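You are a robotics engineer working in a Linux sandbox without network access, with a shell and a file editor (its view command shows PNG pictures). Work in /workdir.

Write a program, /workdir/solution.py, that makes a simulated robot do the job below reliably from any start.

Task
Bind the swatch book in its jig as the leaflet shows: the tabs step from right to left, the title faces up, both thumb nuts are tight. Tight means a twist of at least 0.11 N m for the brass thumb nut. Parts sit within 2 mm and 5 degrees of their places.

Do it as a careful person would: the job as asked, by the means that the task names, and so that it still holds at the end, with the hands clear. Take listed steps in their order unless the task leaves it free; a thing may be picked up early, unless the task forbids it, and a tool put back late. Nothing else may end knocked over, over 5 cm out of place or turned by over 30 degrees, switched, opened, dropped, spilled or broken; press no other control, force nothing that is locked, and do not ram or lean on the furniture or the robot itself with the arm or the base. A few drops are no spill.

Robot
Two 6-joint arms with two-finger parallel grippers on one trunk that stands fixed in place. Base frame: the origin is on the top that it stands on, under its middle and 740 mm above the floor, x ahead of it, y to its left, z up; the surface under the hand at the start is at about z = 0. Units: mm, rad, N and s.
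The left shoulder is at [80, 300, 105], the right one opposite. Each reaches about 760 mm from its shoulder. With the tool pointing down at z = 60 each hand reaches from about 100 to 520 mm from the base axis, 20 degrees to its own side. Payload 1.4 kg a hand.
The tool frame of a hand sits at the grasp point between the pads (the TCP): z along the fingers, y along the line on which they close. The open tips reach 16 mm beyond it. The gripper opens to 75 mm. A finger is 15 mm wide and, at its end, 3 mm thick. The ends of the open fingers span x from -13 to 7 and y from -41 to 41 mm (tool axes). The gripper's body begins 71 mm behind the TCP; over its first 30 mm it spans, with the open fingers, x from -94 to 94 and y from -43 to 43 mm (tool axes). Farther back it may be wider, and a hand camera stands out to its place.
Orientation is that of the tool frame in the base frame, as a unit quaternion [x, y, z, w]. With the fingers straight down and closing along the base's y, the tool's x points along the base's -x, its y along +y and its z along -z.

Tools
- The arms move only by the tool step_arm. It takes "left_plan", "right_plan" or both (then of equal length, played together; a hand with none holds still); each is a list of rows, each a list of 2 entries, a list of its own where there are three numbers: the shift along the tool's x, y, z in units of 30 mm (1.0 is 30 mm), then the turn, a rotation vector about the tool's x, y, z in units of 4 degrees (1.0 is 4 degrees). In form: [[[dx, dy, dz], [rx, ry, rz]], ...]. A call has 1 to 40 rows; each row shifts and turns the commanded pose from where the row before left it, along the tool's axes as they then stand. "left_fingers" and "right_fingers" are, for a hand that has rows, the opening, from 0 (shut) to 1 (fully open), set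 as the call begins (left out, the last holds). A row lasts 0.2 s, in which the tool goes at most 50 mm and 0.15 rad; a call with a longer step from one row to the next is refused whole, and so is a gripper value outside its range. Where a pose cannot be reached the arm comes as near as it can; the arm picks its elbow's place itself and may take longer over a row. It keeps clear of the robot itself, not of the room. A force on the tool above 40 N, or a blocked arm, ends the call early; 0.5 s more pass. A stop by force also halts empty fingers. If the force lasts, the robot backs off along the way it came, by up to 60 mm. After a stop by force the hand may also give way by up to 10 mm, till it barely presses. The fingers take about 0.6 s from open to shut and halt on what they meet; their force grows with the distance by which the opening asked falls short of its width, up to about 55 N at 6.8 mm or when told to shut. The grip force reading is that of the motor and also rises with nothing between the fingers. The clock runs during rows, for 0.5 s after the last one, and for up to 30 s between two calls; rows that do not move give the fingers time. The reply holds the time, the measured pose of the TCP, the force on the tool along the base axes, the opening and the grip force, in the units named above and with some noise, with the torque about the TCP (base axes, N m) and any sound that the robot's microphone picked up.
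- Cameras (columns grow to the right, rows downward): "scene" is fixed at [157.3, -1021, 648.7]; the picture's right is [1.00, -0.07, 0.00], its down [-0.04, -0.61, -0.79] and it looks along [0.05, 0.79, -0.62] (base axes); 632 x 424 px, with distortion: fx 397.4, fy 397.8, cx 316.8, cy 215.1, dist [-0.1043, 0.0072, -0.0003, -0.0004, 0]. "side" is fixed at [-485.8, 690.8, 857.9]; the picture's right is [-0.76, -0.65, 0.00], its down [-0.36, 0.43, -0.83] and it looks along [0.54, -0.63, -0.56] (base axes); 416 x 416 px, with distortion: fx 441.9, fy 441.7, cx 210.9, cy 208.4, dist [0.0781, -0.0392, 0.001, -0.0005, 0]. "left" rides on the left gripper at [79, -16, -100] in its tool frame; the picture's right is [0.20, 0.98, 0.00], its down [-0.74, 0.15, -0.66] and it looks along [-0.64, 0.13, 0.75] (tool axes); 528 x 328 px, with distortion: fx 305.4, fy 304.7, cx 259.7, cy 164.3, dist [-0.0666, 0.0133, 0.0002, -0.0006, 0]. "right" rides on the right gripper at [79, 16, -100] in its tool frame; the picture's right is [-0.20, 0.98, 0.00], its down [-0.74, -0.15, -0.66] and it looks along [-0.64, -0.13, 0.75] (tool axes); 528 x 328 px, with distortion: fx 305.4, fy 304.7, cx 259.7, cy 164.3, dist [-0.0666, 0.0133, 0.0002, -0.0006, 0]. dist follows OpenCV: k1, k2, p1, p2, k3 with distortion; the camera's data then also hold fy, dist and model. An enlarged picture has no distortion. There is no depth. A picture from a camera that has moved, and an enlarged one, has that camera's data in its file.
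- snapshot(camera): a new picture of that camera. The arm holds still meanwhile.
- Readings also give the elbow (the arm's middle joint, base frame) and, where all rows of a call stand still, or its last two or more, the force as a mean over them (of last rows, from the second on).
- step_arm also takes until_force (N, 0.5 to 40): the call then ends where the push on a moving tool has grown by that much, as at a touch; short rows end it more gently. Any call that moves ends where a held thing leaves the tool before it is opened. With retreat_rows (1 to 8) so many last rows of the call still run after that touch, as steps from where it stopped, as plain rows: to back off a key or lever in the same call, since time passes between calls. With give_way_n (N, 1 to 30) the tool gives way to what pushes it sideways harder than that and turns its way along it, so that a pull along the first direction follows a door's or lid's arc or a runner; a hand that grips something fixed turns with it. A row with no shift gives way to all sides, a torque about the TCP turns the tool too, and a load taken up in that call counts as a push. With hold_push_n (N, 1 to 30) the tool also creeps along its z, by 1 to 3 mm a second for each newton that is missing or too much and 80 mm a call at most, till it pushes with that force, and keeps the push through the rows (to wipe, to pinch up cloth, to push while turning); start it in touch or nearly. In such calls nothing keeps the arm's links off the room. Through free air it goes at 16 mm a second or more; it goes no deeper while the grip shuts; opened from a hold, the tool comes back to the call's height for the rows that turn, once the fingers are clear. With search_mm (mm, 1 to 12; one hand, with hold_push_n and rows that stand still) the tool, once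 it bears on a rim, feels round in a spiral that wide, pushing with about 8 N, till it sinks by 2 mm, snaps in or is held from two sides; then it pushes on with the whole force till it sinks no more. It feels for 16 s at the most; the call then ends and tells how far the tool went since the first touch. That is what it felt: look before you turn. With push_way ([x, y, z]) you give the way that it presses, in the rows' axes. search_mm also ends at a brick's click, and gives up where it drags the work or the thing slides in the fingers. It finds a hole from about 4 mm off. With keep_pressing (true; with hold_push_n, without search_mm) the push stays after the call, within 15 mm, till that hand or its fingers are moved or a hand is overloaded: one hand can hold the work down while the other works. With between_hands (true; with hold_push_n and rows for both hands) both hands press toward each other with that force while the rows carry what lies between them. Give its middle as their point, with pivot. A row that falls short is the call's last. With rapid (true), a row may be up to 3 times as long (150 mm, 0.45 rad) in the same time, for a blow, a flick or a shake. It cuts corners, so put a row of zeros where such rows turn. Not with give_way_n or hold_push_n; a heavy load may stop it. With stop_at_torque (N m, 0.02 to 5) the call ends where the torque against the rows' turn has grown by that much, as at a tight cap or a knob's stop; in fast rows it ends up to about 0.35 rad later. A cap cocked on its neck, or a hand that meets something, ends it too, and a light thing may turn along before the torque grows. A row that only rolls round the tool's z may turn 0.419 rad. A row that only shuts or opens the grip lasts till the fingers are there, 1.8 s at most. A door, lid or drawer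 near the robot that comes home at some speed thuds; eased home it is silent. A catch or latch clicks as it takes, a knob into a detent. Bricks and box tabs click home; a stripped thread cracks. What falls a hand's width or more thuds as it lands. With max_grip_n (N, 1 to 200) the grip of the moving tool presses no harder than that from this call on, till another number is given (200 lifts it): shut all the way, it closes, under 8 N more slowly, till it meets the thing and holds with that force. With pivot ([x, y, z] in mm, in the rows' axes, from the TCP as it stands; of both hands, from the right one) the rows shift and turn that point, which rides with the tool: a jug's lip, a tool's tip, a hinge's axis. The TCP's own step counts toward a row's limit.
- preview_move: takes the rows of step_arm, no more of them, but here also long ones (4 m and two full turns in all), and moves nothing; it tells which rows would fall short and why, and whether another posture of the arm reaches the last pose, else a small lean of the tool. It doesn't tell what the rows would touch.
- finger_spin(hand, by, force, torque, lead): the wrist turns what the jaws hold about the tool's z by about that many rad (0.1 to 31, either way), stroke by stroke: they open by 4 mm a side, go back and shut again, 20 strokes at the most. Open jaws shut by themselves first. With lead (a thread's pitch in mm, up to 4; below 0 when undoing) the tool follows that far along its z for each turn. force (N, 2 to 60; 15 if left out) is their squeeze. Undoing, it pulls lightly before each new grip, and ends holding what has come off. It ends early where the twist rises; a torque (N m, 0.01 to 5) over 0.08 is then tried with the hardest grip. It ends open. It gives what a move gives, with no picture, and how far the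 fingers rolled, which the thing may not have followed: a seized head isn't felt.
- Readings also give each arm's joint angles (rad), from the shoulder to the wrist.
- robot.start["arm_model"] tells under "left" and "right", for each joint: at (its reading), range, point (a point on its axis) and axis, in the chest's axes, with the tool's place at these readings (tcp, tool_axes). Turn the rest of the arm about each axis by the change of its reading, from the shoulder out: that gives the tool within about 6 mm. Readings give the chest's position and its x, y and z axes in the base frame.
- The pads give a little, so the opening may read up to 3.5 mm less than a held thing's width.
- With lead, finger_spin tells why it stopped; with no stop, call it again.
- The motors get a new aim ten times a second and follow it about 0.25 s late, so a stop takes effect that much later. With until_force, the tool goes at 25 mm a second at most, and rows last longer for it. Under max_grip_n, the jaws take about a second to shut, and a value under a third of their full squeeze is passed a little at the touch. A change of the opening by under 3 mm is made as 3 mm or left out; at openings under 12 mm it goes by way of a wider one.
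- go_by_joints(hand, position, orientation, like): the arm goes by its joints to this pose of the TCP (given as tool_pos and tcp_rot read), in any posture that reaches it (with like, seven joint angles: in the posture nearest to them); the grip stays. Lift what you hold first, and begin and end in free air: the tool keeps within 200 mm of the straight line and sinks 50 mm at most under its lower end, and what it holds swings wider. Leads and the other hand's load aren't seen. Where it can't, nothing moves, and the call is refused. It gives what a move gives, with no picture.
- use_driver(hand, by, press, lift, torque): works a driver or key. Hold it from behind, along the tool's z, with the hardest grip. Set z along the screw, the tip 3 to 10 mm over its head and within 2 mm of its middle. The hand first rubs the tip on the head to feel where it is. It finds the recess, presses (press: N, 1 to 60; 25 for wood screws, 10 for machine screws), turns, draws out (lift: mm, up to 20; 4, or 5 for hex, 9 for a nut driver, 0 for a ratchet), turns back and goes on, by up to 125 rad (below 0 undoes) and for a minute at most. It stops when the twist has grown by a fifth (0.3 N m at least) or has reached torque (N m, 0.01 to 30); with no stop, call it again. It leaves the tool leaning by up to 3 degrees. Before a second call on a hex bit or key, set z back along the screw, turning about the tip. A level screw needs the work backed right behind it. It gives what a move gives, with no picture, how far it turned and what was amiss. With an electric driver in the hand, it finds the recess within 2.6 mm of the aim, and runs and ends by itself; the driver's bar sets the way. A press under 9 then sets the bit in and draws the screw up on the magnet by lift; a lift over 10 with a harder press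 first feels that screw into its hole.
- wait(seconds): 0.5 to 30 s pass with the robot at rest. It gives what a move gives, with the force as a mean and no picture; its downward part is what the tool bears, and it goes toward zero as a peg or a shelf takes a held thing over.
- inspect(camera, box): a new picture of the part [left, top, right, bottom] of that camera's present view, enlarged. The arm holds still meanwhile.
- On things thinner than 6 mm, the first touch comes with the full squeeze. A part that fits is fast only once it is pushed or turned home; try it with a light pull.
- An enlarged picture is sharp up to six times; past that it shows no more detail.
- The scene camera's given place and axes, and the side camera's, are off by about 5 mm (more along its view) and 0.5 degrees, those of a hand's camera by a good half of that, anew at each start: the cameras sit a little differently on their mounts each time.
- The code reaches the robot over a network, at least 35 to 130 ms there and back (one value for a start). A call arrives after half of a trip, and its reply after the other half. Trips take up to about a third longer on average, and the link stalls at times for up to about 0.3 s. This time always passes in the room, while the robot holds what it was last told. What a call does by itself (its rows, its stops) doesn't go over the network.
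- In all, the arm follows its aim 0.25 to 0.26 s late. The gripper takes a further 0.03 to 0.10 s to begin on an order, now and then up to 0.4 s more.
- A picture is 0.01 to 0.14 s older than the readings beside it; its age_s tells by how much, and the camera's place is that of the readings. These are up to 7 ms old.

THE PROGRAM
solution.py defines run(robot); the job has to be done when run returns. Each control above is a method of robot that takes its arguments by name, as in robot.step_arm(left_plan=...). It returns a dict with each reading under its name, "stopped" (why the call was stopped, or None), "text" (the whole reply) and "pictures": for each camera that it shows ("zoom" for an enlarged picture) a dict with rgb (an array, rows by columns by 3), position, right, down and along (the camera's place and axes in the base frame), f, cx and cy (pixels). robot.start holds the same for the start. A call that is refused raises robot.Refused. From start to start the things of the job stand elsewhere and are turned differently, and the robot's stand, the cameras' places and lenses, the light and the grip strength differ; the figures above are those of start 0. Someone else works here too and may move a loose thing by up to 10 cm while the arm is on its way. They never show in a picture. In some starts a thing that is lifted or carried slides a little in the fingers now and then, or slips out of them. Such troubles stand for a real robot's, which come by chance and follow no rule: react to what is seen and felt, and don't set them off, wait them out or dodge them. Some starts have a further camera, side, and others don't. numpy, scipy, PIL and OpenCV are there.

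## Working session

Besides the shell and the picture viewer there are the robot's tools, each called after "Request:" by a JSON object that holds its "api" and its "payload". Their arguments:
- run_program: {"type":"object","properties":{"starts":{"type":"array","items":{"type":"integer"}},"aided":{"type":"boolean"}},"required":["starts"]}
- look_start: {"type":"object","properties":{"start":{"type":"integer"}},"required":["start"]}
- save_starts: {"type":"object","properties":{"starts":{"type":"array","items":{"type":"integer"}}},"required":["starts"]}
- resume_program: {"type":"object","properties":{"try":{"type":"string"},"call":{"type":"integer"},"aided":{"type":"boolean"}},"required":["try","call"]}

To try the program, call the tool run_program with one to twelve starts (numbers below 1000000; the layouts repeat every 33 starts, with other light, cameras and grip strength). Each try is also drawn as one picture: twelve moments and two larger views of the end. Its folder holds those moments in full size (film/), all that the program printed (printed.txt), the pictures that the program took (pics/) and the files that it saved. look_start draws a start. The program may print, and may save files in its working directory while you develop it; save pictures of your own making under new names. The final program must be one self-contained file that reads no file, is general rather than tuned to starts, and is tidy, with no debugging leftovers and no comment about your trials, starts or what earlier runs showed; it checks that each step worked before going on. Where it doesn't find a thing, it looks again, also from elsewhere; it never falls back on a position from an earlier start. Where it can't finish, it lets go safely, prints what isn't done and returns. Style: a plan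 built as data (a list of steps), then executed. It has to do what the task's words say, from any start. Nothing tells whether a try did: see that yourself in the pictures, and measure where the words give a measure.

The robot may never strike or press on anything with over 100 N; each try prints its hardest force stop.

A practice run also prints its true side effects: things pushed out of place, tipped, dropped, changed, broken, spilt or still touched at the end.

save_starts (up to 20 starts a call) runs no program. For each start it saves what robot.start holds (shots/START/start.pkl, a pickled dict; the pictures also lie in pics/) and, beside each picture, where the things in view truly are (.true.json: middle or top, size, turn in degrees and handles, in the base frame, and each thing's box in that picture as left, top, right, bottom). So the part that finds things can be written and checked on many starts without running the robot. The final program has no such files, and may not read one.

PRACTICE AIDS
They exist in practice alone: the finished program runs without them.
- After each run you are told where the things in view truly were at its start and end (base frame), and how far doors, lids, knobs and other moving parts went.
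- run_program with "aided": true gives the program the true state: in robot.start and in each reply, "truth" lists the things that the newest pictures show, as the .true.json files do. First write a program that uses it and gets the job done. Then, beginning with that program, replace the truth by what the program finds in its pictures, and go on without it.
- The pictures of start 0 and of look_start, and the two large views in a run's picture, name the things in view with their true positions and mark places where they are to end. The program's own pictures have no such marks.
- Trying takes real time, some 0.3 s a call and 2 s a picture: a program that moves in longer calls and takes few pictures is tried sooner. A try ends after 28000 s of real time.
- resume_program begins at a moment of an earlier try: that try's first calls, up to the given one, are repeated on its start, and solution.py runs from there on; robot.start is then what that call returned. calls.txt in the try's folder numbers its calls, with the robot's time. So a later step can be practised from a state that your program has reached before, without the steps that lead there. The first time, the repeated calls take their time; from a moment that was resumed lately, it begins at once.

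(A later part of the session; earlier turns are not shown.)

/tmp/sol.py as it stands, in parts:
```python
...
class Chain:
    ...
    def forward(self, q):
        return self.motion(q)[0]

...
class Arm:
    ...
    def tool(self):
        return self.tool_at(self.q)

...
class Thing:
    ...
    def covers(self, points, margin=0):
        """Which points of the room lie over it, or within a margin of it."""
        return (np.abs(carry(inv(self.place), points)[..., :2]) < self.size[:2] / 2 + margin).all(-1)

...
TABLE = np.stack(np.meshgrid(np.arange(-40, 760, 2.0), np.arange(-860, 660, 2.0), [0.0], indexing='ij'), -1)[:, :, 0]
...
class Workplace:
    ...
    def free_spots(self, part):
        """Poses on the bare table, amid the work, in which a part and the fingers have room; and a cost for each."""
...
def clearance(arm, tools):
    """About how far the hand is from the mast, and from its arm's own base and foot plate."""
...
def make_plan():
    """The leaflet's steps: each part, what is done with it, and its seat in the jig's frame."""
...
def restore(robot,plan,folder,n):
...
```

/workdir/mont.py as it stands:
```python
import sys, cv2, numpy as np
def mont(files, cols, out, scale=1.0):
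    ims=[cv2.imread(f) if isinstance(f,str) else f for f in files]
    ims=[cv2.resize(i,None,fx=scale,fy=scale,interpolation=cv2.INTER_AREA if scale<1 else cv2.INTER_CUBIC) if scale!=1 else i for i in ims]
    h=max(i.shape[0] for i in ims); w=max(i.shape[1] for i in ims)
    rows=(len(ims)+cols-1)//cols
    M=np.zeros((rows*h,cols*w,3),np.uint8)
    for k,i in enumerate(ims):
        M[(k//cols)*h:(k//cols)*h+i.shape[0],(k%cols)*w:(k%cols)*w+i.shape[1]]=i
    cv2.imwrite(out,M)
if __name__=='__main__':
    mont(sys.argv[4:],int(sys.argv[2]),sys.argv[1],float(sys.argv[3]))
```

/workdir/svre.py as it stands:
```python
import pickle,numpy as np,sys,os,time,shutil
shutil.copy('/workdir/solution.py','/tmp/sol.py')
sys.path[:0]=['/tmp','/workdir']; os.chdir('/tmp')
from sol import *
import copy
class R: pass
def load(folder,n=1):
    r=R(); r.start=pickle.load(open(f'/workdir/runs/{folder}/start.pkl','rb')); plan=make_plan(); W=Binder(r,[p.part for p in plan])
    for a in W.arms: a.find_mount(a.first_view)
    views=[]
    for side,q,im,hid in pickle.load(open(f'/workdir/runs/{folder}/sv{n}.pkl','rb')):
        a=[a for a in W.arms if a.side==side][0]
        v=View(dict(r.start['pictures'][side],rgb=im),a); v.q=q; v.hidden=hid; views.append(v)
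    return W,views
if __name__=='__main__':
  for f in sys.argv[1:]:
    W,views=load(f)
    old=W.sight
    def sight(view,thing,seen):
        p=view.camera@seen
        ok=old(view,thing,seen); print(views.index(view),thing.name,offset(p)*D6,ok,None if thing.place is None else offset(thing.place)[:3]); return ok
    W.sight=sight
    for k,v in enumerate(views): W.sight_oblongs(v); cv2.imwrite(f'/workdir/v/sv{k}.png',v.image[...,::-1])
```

```bash
cd /workdir && R=runs/034_start33; sed -n '500,515p' $R/calls.txt; ls $R/pics | grep -E "^(50[0-9]|51[0-4]).*png"; python3 mont.py v/m.png 3 1 $R/pics/503_zoom.png $R/pics/507_zoom.png $R/pics/511_zoom.png $R/pics/576_zoom.png $R/pics/581_zoom.png $R/pics/585_zoom.png
```

```text
500 964.0 s inspect
501 964.1 s snapshot
502 967.3 s step_arm
503 967.4 s inspect
504 967.5 s snapshot
505 969.3 s step_arm
506 970.9 s step_arm
507 971.0 s inspect
508 976.0 s step_arm
509 977.6 s step_arm
510 979.8 s step_arm
511 979.9 s inspect
512 981.8 s step_arm
513 981.9 s inspect
514 983.8 s step_arm
515 983.8 s snapshot
501_zoom.png
503_zoom.png
505_zoom.png
507_zoom.png
513_zoom.png
514_right.png[ WARN:0@0.029] global loadsave.cpp:275 findDecoder imread_('runs/034_start33/pics/511_zoom.png'): can't open/read file: check file path/integrity
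[ WARN:0@0.029] global loadsave.cpp:275 findDecoder imread_('runs/034_start33/pics/576_zoom.png'): can't open/read file: check file path/integrity
[ WARN:0@0.029] global loadsave.cpp:275 findDecoder imread_('runs/034_start33/pics/581_zoom.png'): can't open/read file: check file path/integrity
[ WARN:0@0.029] global loadsave.cpp:275 findDecoder imread_('runs/034_start33/pics/585_zoom.png'): can't open/read file: check file path/integrity
Traceback (most recent call last):
  File "/workdir/mont.py", line 12, in <module>
    mont(sys.argv[4:],int(sys.argv[2]),sys.argv[1],float(sys.argv[3]))
    ~~~~^^^^^^^^^^^^^^^^^^^^^^^^^^^^^^^^^^^^^^^^^^^^^^^^^^^^^^^^^^^^^^
  File "/workdir/mont.py", line 5, in mont
    h=max(i.shape[0] for i in ims); w=max(i.shape[1] for i in ims)
  File "/workdir/mont.py", line 5, in <genexpr>
    h=max(i.shape[0] for i in ims); w=max(i.shape[1] for i in ims)
          ^^^^^^^
AttributeError: 'NoneType' object has no attribute 'shape'
```

View /workdir/v/m.png

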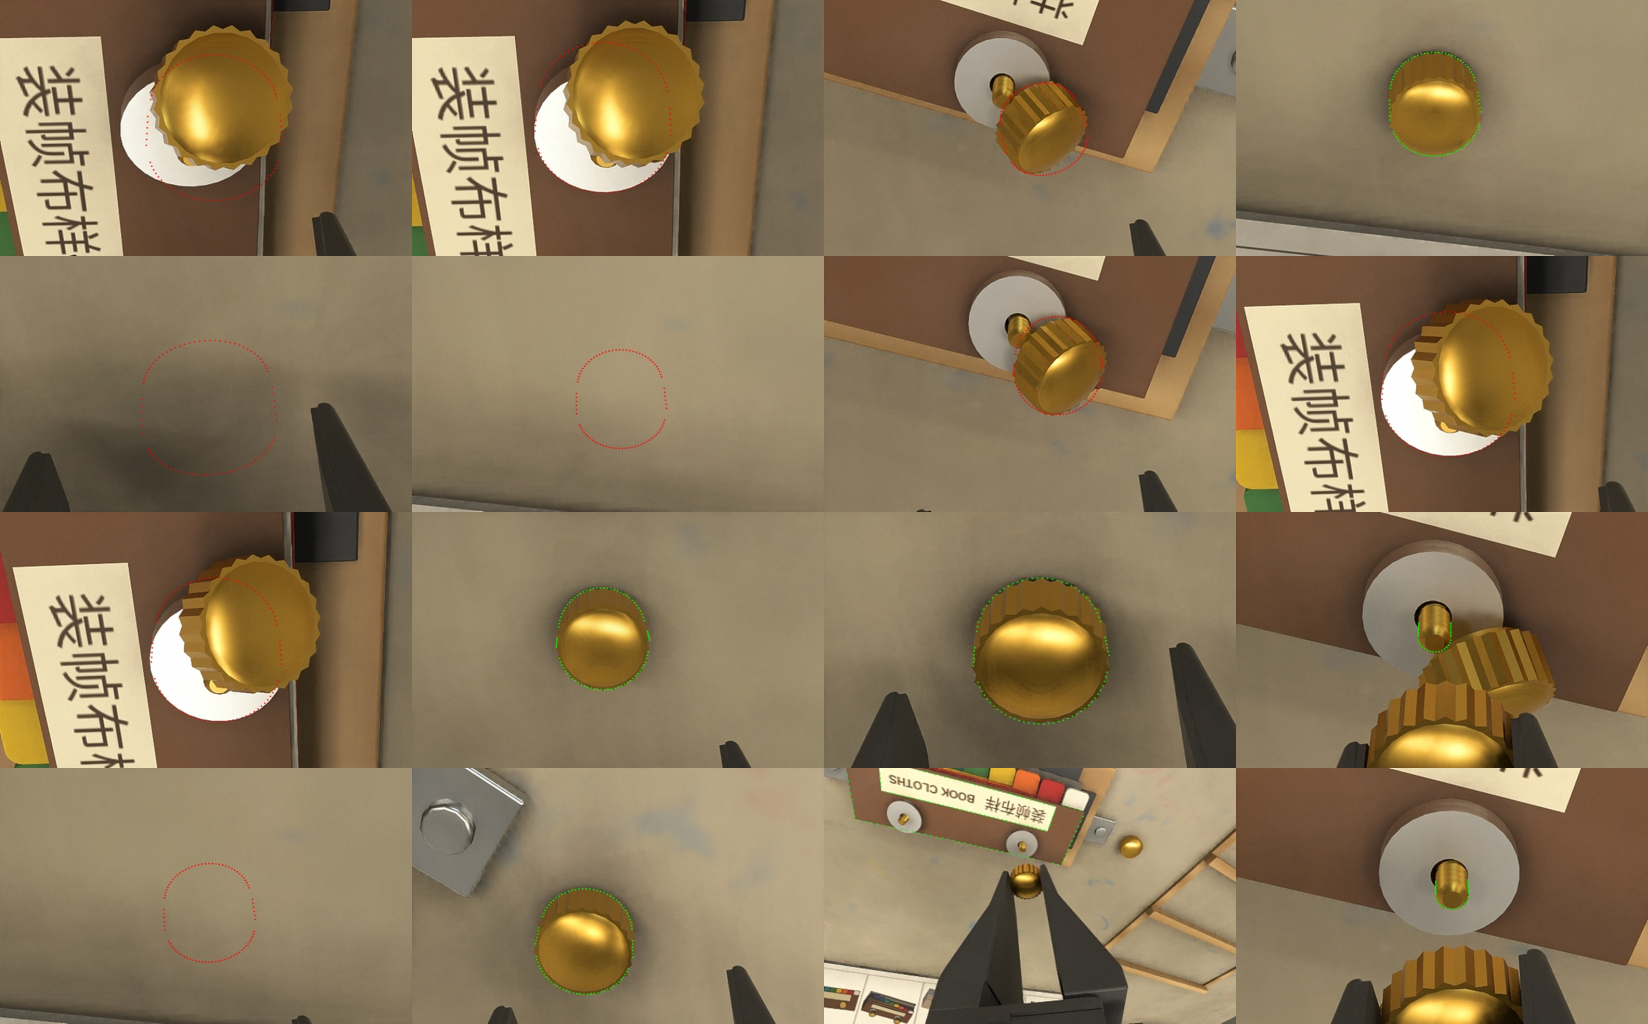

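```bash
cd /workdir && for s in 60 64; do echo == $s; grep -E "TROUBLE|TEXT|route" runs/034_start$s/log.txt | cut -c1-520 | uniq | awk '/TEXT/{n++; if(n>3) next} {print}' | tail -24; done; grep -h TEXT runs/034_*/log.txt | wc -l
```

```text
== 60
39 route teal board [440.49 301.26  11.94  -0.17  -0.   -12.14] left x-13 yaw180 tilt-0 roll0 None t 411.3
51 route green board [ 227.91 -193.82   11.98    0.01    0.06 -176.91] right x25 yaw0 tilt-0 roll0 None t 355.8
61 route yellow board [282.92 426.66  11.98   0.04   0.07 168.68] left x13 yaw0 tilt-0 roll0 [ 120. -108. -150.] t 489.2
65 route yellow board [ 119.05 -108.27    0.     -0.     -0.   -149.85] right x13 yaw0 tilt-0 roll0 None t 569.8
75 route orange board [ 413.11 -270.51   11.96    0.06   -0.01    1.09] right x13 yaw180 tilt-0 roll0 [120. 132. -15.] t 676.4
79 route orange board [122.28 132.72   0.     0.     0.   -15.2 ] right x13 yaw0 tilt-0 roll0 None t 721.7
83 TEXT right ["right hand out of reach, approached as far as the arm can: row 1 (row 1: the arm would meet the robot's body; short by 3.0 mm and 0.017 rad)"] [ 1.55  0.68  1.29  1.11  1.57 -1.36] [ 1.56  0.68  1.32  1.06  1.59 -1.34]
83 TROUBLE orange board 0 the right arm fell short
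83 route orange board [121.79 129.62   0.02   0.     0.02 -15.27] left x13 yaw180 tilt-0 roll0 None t 617.7
83 TEXT right ['right hand out of reach, approached as far as the arm can: row 1 (row 1: the arm would meet the other arm; short by 5.0 mm and 0.0 rad)'] [ 1.55  0.68  1.03  1.4   1.57 -1.36] [-0.71 -0.32  1.91  1.44  1.59  0.02]
83 TROUBLE orange board 1 the right arm fell short
83 route orange board [121.79 129.62   0.02   0.     0.02 -15.27] left x13 yaw180 tilt-0 roll0 None t 617.7
83 TEXT right ['right hand out of reach, approached as far as the arm can: row 1 (row 1: the arm would meet the other arm; short by 9.0 mm and 0.017 rad)'] [ 1.55  0.68  1.02  1.41  1.56 -1.36] [-0.71 -0.32  1.91  1.44  1.59  0.02]
83 TROUBLE orange board 2 the right arm fell short
83 route orange board [121.79 129.62   0.02   0.     0.02 -15.27] left x13 yaw180 tilt-0 roll0 None t 617.7
83 TROUBLE orange board 3 the right arm fell short
83 route orange board [121.79 129.62   0.02   0.     0.02 -15.27] left x13 yaw180 tilt-0 roll0 None t 617.7
83 TROUBLE orange board 4 the right arm fell short
83 route orange board [121.79 129.62   0.02   0.     0.02 -15.27] left x13 yaw180 tilt-0 roll0 None t 617.7
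83 TROUBLE orange board 5 the right arm fell short
83 route orange board [121.79 129.62   0.02   0.     0.02 -15.27] left x13 yaw180 tilt-0 roll0 None t 617.7
83 TROUBLE orange board 6 the right arm fell short
83 route orange board [121.79 129.62   0.02   0.     0.02 -15.27] left x13 yaw180 tilt-0 roll0 None t 617.7
83 TROUBLE orange board 7 the right arm fell short
== 64
0 route black board [  50.81 -548.89   12.02   -0.01   -0.01 -169.58] right x13 yaw0 tilt-0 roll0 None t 105.2
11 route purple board [ 178.35   34.01   11.96    0.     -0.06 -171.05] right x13 yaw0 tilt-0 roll0 None t 169.0
24 route blue board [ 217.07 -437.3    11.95   -0.01    0.01    9.41] right x-13 yaw0 tilt-8 roll0 None t 242.2
33 route teal board [357.63  61.81  11.96  -0.03  -0.     9.98] left x-13 yaw180 tilt24 roll0 None t 84.3
35 TEXT left ['left hand out of reach, approached as far as the arm can: row 18 (row 18: the arm would meet the other arm; short by 7.0 mm and 0.035 rad)'] [1.46 0.68 1.07 0.99 1.56 0.03] [ 1.5   0.71  1.08  0.95  1.5  -0.03]
35 TROUBLE teal board 0 the left arm fell short
35 route teal board [357.63  61.88  11.98  -0.02  -0.     9.84] left x-14 yaw180 tilt24 roll0 None t 346.5
35 TEXT left ['left hand out of reach, approached as far as the arm can: row 2 (row 2: the arm would meet the other arm; short by 10.0 mm and 0.035 rad)'] [1.46 0.68 1.07 0.99 1.57 0.02] [ 1.5   0.71  1.08  0.95  1.5  -0.03]
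35 TROUBLE teal board 1 the left arm fell short
35 TROUBLE teal board 2 there is no room for the teal board
35 route teal board [357.63  61.88  11.98  -0.02  -0.     9.84] left x-14 yaw180 tilt24 roll0 None t 348.6
35 TEXT left ['left hand out of reach, approached as far as the arm can: row 2 (row 2: the arm would meet the other arm; short by 10.0 mm and 0.035 rad)'] [1.46 0.68 1.07 0.99 1.57 0.01] [ 1.5   0.71  1.08  0.95  1.5  -0.03]
35 TROUBLE teal board 3 the left arm fell short
35 TROUBLE teal board 4 there is no room for the teal board
35 route teal board [357.63  61.88  11.98  -0.02  -0.     9.84] left x-14 yaw180 tilt24 roll0 None t 351.0
35 TROUBLE teal board 5 the left arm fell short
35 TROUBLE teal board 6 there is no room for the teal board
35 route teal board [357.63  61.88  11.98  -0.02  -0.     9.84] left x-14 yaw180 tilt24 roll0 None t 353.6
35 TROUBLE teal board 7 the left arm fell short
31
```

```bash
cd /workdir && cat > ckv.py <<'E'
from svre import *
f,n=sys.argv[1],int(sys.argv[2])
r=R(); r.start=None; r.Refused=Exception
W=restore(r,make_plan(),f,n)
for a in W.arms: print(a.side,a.chain.foot,a.q,'read',a.chain.forward(a.q)[:3,3],'true',a.tool[:3,3],a.tool[:3,0],'err',a.errors,'clear',clearance(a,a.tool))
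E
grep -m1 "CK trouble" runs/034_start60/log.txt runs/034_start64/log.txt; python3 ckv.py 034_start60 $(grep -m1 "CK trouble" runs/034_start60/log.txt | cut -d' ' -f5);  python3 ckv.py 034_start64 $(grep -m1 "CK trouble" runs/034_start64/log.txt | cut -d' ' -f5); ls runs/034_start60/pics/*scene.png | tail -2; ls runs/034_start60/film | tail -5;  python3 mont.py v/m.png 2 1.2 $(ls runs/034_start60/pics/*scene.png | tail -1) $(ls runs/034_start64/pics/*scene.png | tail -1)
```

```text
runs/034_start60/log.txt:83 CK trouble call 366 t 743.5
runs/034_start64/log.txt:35 CK trouble call 170 t 346.5
right [  59.8 -300. ] [ 1.55  0.68  1.29  1.11  1.57 -1.36] read [112.09 137.44  29.2 ] true [133.33 123.93  18.09] [ 0.97 -0.26  0.  ] err [-0.03  0.02  0.01  0.03  0.    0.    9.02  1.37  0.45] clear 49.049946891415985
left [ 59.8 300. ] [-0.7  -0.31  1.91  1.42  1.6   0.01] read [189.23 414.17 165.53] true [195.45 437.38 171.75] [-0.74 -0.63 -0.23] err [  0.02   0.01  -0.01  -0.11   0.02   0.01 -17.16   3.99   5.38] clear 77.40845024539541
right [  60.1 -300.1] [-0.69 -0.3   1.89  1.46  1.58  0.02] read [ 188.58 -406.55  168.1 ] true [ 197.58 -407.31  168.39] [-0.75  0.66 -0.1 ] err [-0.01  0.01 -0.   -0.02 -0.02  0.    3.47  0.58  1.33] clear 87.19138522015157
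left [ 60.1 299.9] [1.46 0.68 1.07 0.99 1.56 0.03] read [ 113.05 -187.25   88.83] true [ 121.63 -190.28   90.2 ] [-0.07  0.91 -0.4 ] err [-0.    0.01 -0.01 -0.01  0.02 -0.07  0.5   0.17  1.92] clear 85.80453650341855
runs/034_start60/pics/432_scene.png
runs/034_start60/pics/435_scene.png
07_493s.png
08_689s.png
09_752s.png
10_760s.png
11_765s.png
```

View /workdir/v/m.png

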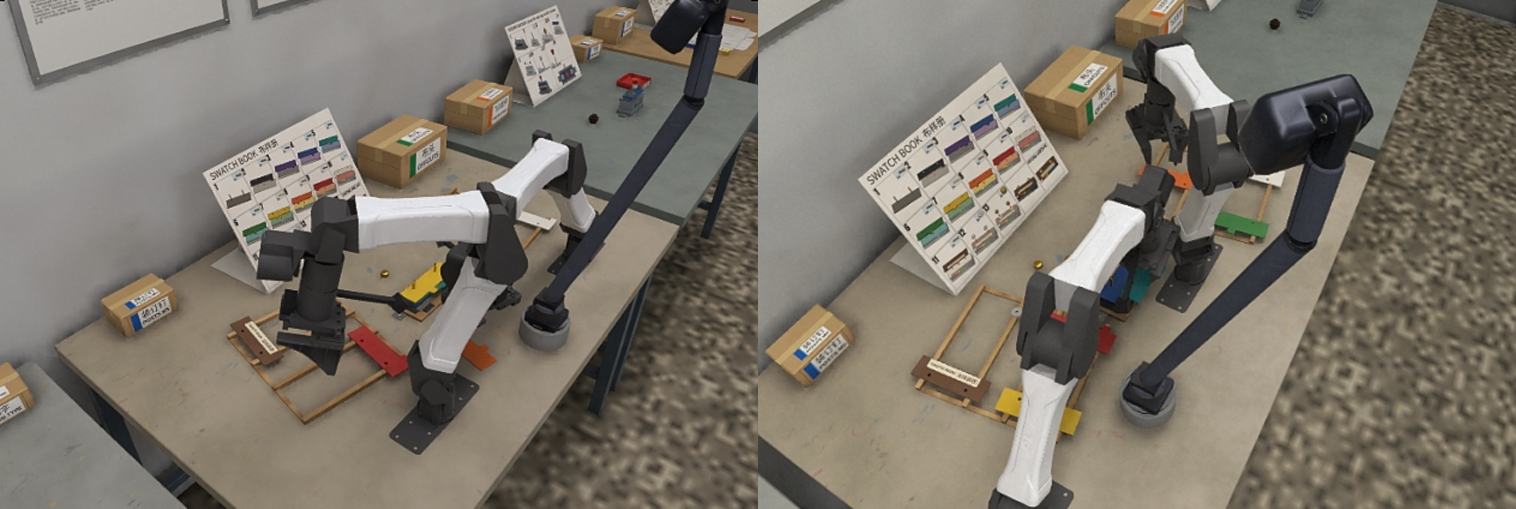

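```bash
cd /workdir && R=runs/034_start44; awk '$1>=90 && $1<=95' $R/log.txt | cut -c1-170 | grep -v crept | head -32; python3 ckv.py 034_start44 $(grep "^99 CK trouble" $R/log.txt | cut -d' ' -f5); cat > fs.py <<'E'
from svre import *
ims=[]
for a in sys.argv[1:]:
    f,n=a.split(':'); r=R(); r.start=None; r.Refused=Exception
    W=restore(r,make_plan(),f,int(n)); sp,c=W.free_spots(W.part or W.parts[9]); print(len(sp))
    im=np.dstack([W.bare*200]*3).astype(np.uint8)
    for t in W.things:
        if t.place is not None: im[t.covers(TABLE)]=(255,0,0)
    for s in sp: im[tuple(((s[:2,3]-TABLE[0,0,:2])/2).astype(int))]=(0,0,255)
    h=cv2.convexHull(np.array(W.extent,np.float32))[:,0]; cv2.polylines(im,[((h-TABLE[0,0,:2])/2)[:,::-1].astype(np.int32)],True,(0,160,0))
    ims.append(im[::-1,::-1])
cv2.imwrite('/workdir/v/m.png',np.vstack([np.hstack(ims[k:k+2]) for k in range(0,len(ims),2)]))
E
python3 fs.py 034_start64:170 034_start60:366 034_start53:445 034_start54:$(grep -m1 "CK trouble" runs/034_start54/log.txt | cut -d' ' -f5)
```

```text
90   seen [-0.2  -0.93 -0.14 -0.85] 55.95
90   settle [-0.26 -0.66  0.01 -0.65] 55.21
90   hold [-0.03  0.    0.72 -0.15  2.51 -0.02] 0.93 74 42.8
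90   track jig [ 0.96  0.48 -0.24 -0.13 -0.09 -0.48] 0.34 10 s1 sd [2.52 2.52 1.82] [0.39 0.41 0.95] False
91   seen [-0.33 -0.75 -0.04 -0.67] 55.81
91      sink 5.31 [ 0.05 -0.06  7.79] 2.47 [0.3, -4.0, 8.9]
91      sink 3.12 [ 0.18 -0.12  5.36] 4.72 [0.6, -4.7, 12.2]
91   hold [-0.01  0.03  1.73 -0.25  5.68  0.11] 0.95 78 42.8
91   on posts [-0.08 -1.35  0.31 -0.53] 51.52 8.13 [0.6, -4.7, 12.2]
91   hold [-0.15 -0.03  0.64  0.42  0.95 -0.05] 0.99 81 42.8
91   track jig [ 3.62  4.06  1.45  0.77 -0.5  -1.8 ] 0.73 45 s11 sd [2.68 2.78 2.01] [0.73 0.74 0.99] True
92   track posts [ 1.73 -1.3  -0.57 -0.04 -0.   -0.15] 0.88 28 s1 sd [2.21 2.24 1.08] [0.84 1.   0.99] True
93   track posts [-0.07 -0.38 -0.16 -0.03 -0.   -0.  ] 0.91 29 s1 sd [0.9  1.09 0.99] [0.8  0.97 0.94] True
94   track posts [-0.41  3.95  3.22  0.59  0.16 -0.16] 0.97 31 s8 sd [1.65 1.63 1.62] [0.98 0.63 1.11] True
95   settle [-10.93   1.02  -2.37   1.66] 53.63
95   settle [-8.68  1.09 -0.34  1.71] 53.84
95   settle [-10.79  -0.28  -2.29   0.36] 54.91
95   settle [-8.54  0.97 -0.39  1.56] 54.03
95   settle [-12.69  -0.82  -4.19  -0.18] 53.68
95   settle [-9.58  0.07 -1.21  0.69] 54.96
95   settle [-9.67  1.63 -1.13  2.27] 56.37
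95   settle [-10.72   0.32  -2.22   0.96] 54.7
95   settle [-11.03   0.97  -2.24   1.64] 54.9
95   settle [-9.76  0.23 -1.51  0.83] 54.0
95   settle [-10.62   0.51  -2.24   1.13] 54.03
95   settle [-10.05   0.48  -1.68   1.1 ] 54.5
95      sink 4.0 [-0.12 -0.01  8.42] 4.42 [1.6, -1.2, 6.6]
95   hold [-0.02  0.04  0.15  0.16  0.39 -0.01] 0.98 80 42.8
95   on posts [-9.89 -0.92 -1.49 -0.29] 53.08 0.91 [1.6, -1.2, 6.6]
95   hold [-0.03 -0.02 -0.01 -0.01  0.   -0.01] 0.98 80 42.8
95   track jig [-1.35 -0.71  0.23  0.15  0.03  0.11] 0.79 49 s2 sd [1.47 1.63 1.42] [0.5  0.6  0.84] True
right [  60.1 -300.1] [0.62 0.07 1.95 1.3  1.73 2.  ] read [ 264.85 -138.14   72.78] true [ 272.53 -124.36   76.05] [-0.14  0.97 -0.18] err [ 0.03  0.02 -0.   -0.07 -0.01  0.09 -3.41 -5.65  7.64] clear 132.04862590663188
left [ 60.1 299.9] [-0.7  -0.31  1.89  1.46  1.6  -0.04] read [183.13 411.91 169.49] true [181.23 413.08 170.97] [-0.77 -0.64 -0.06] err [-0.03  0.01  0.    0.04 -0.   -0.    7.79  2.89  1.61] clear 87.26213627536765
18
384
1804
876
```

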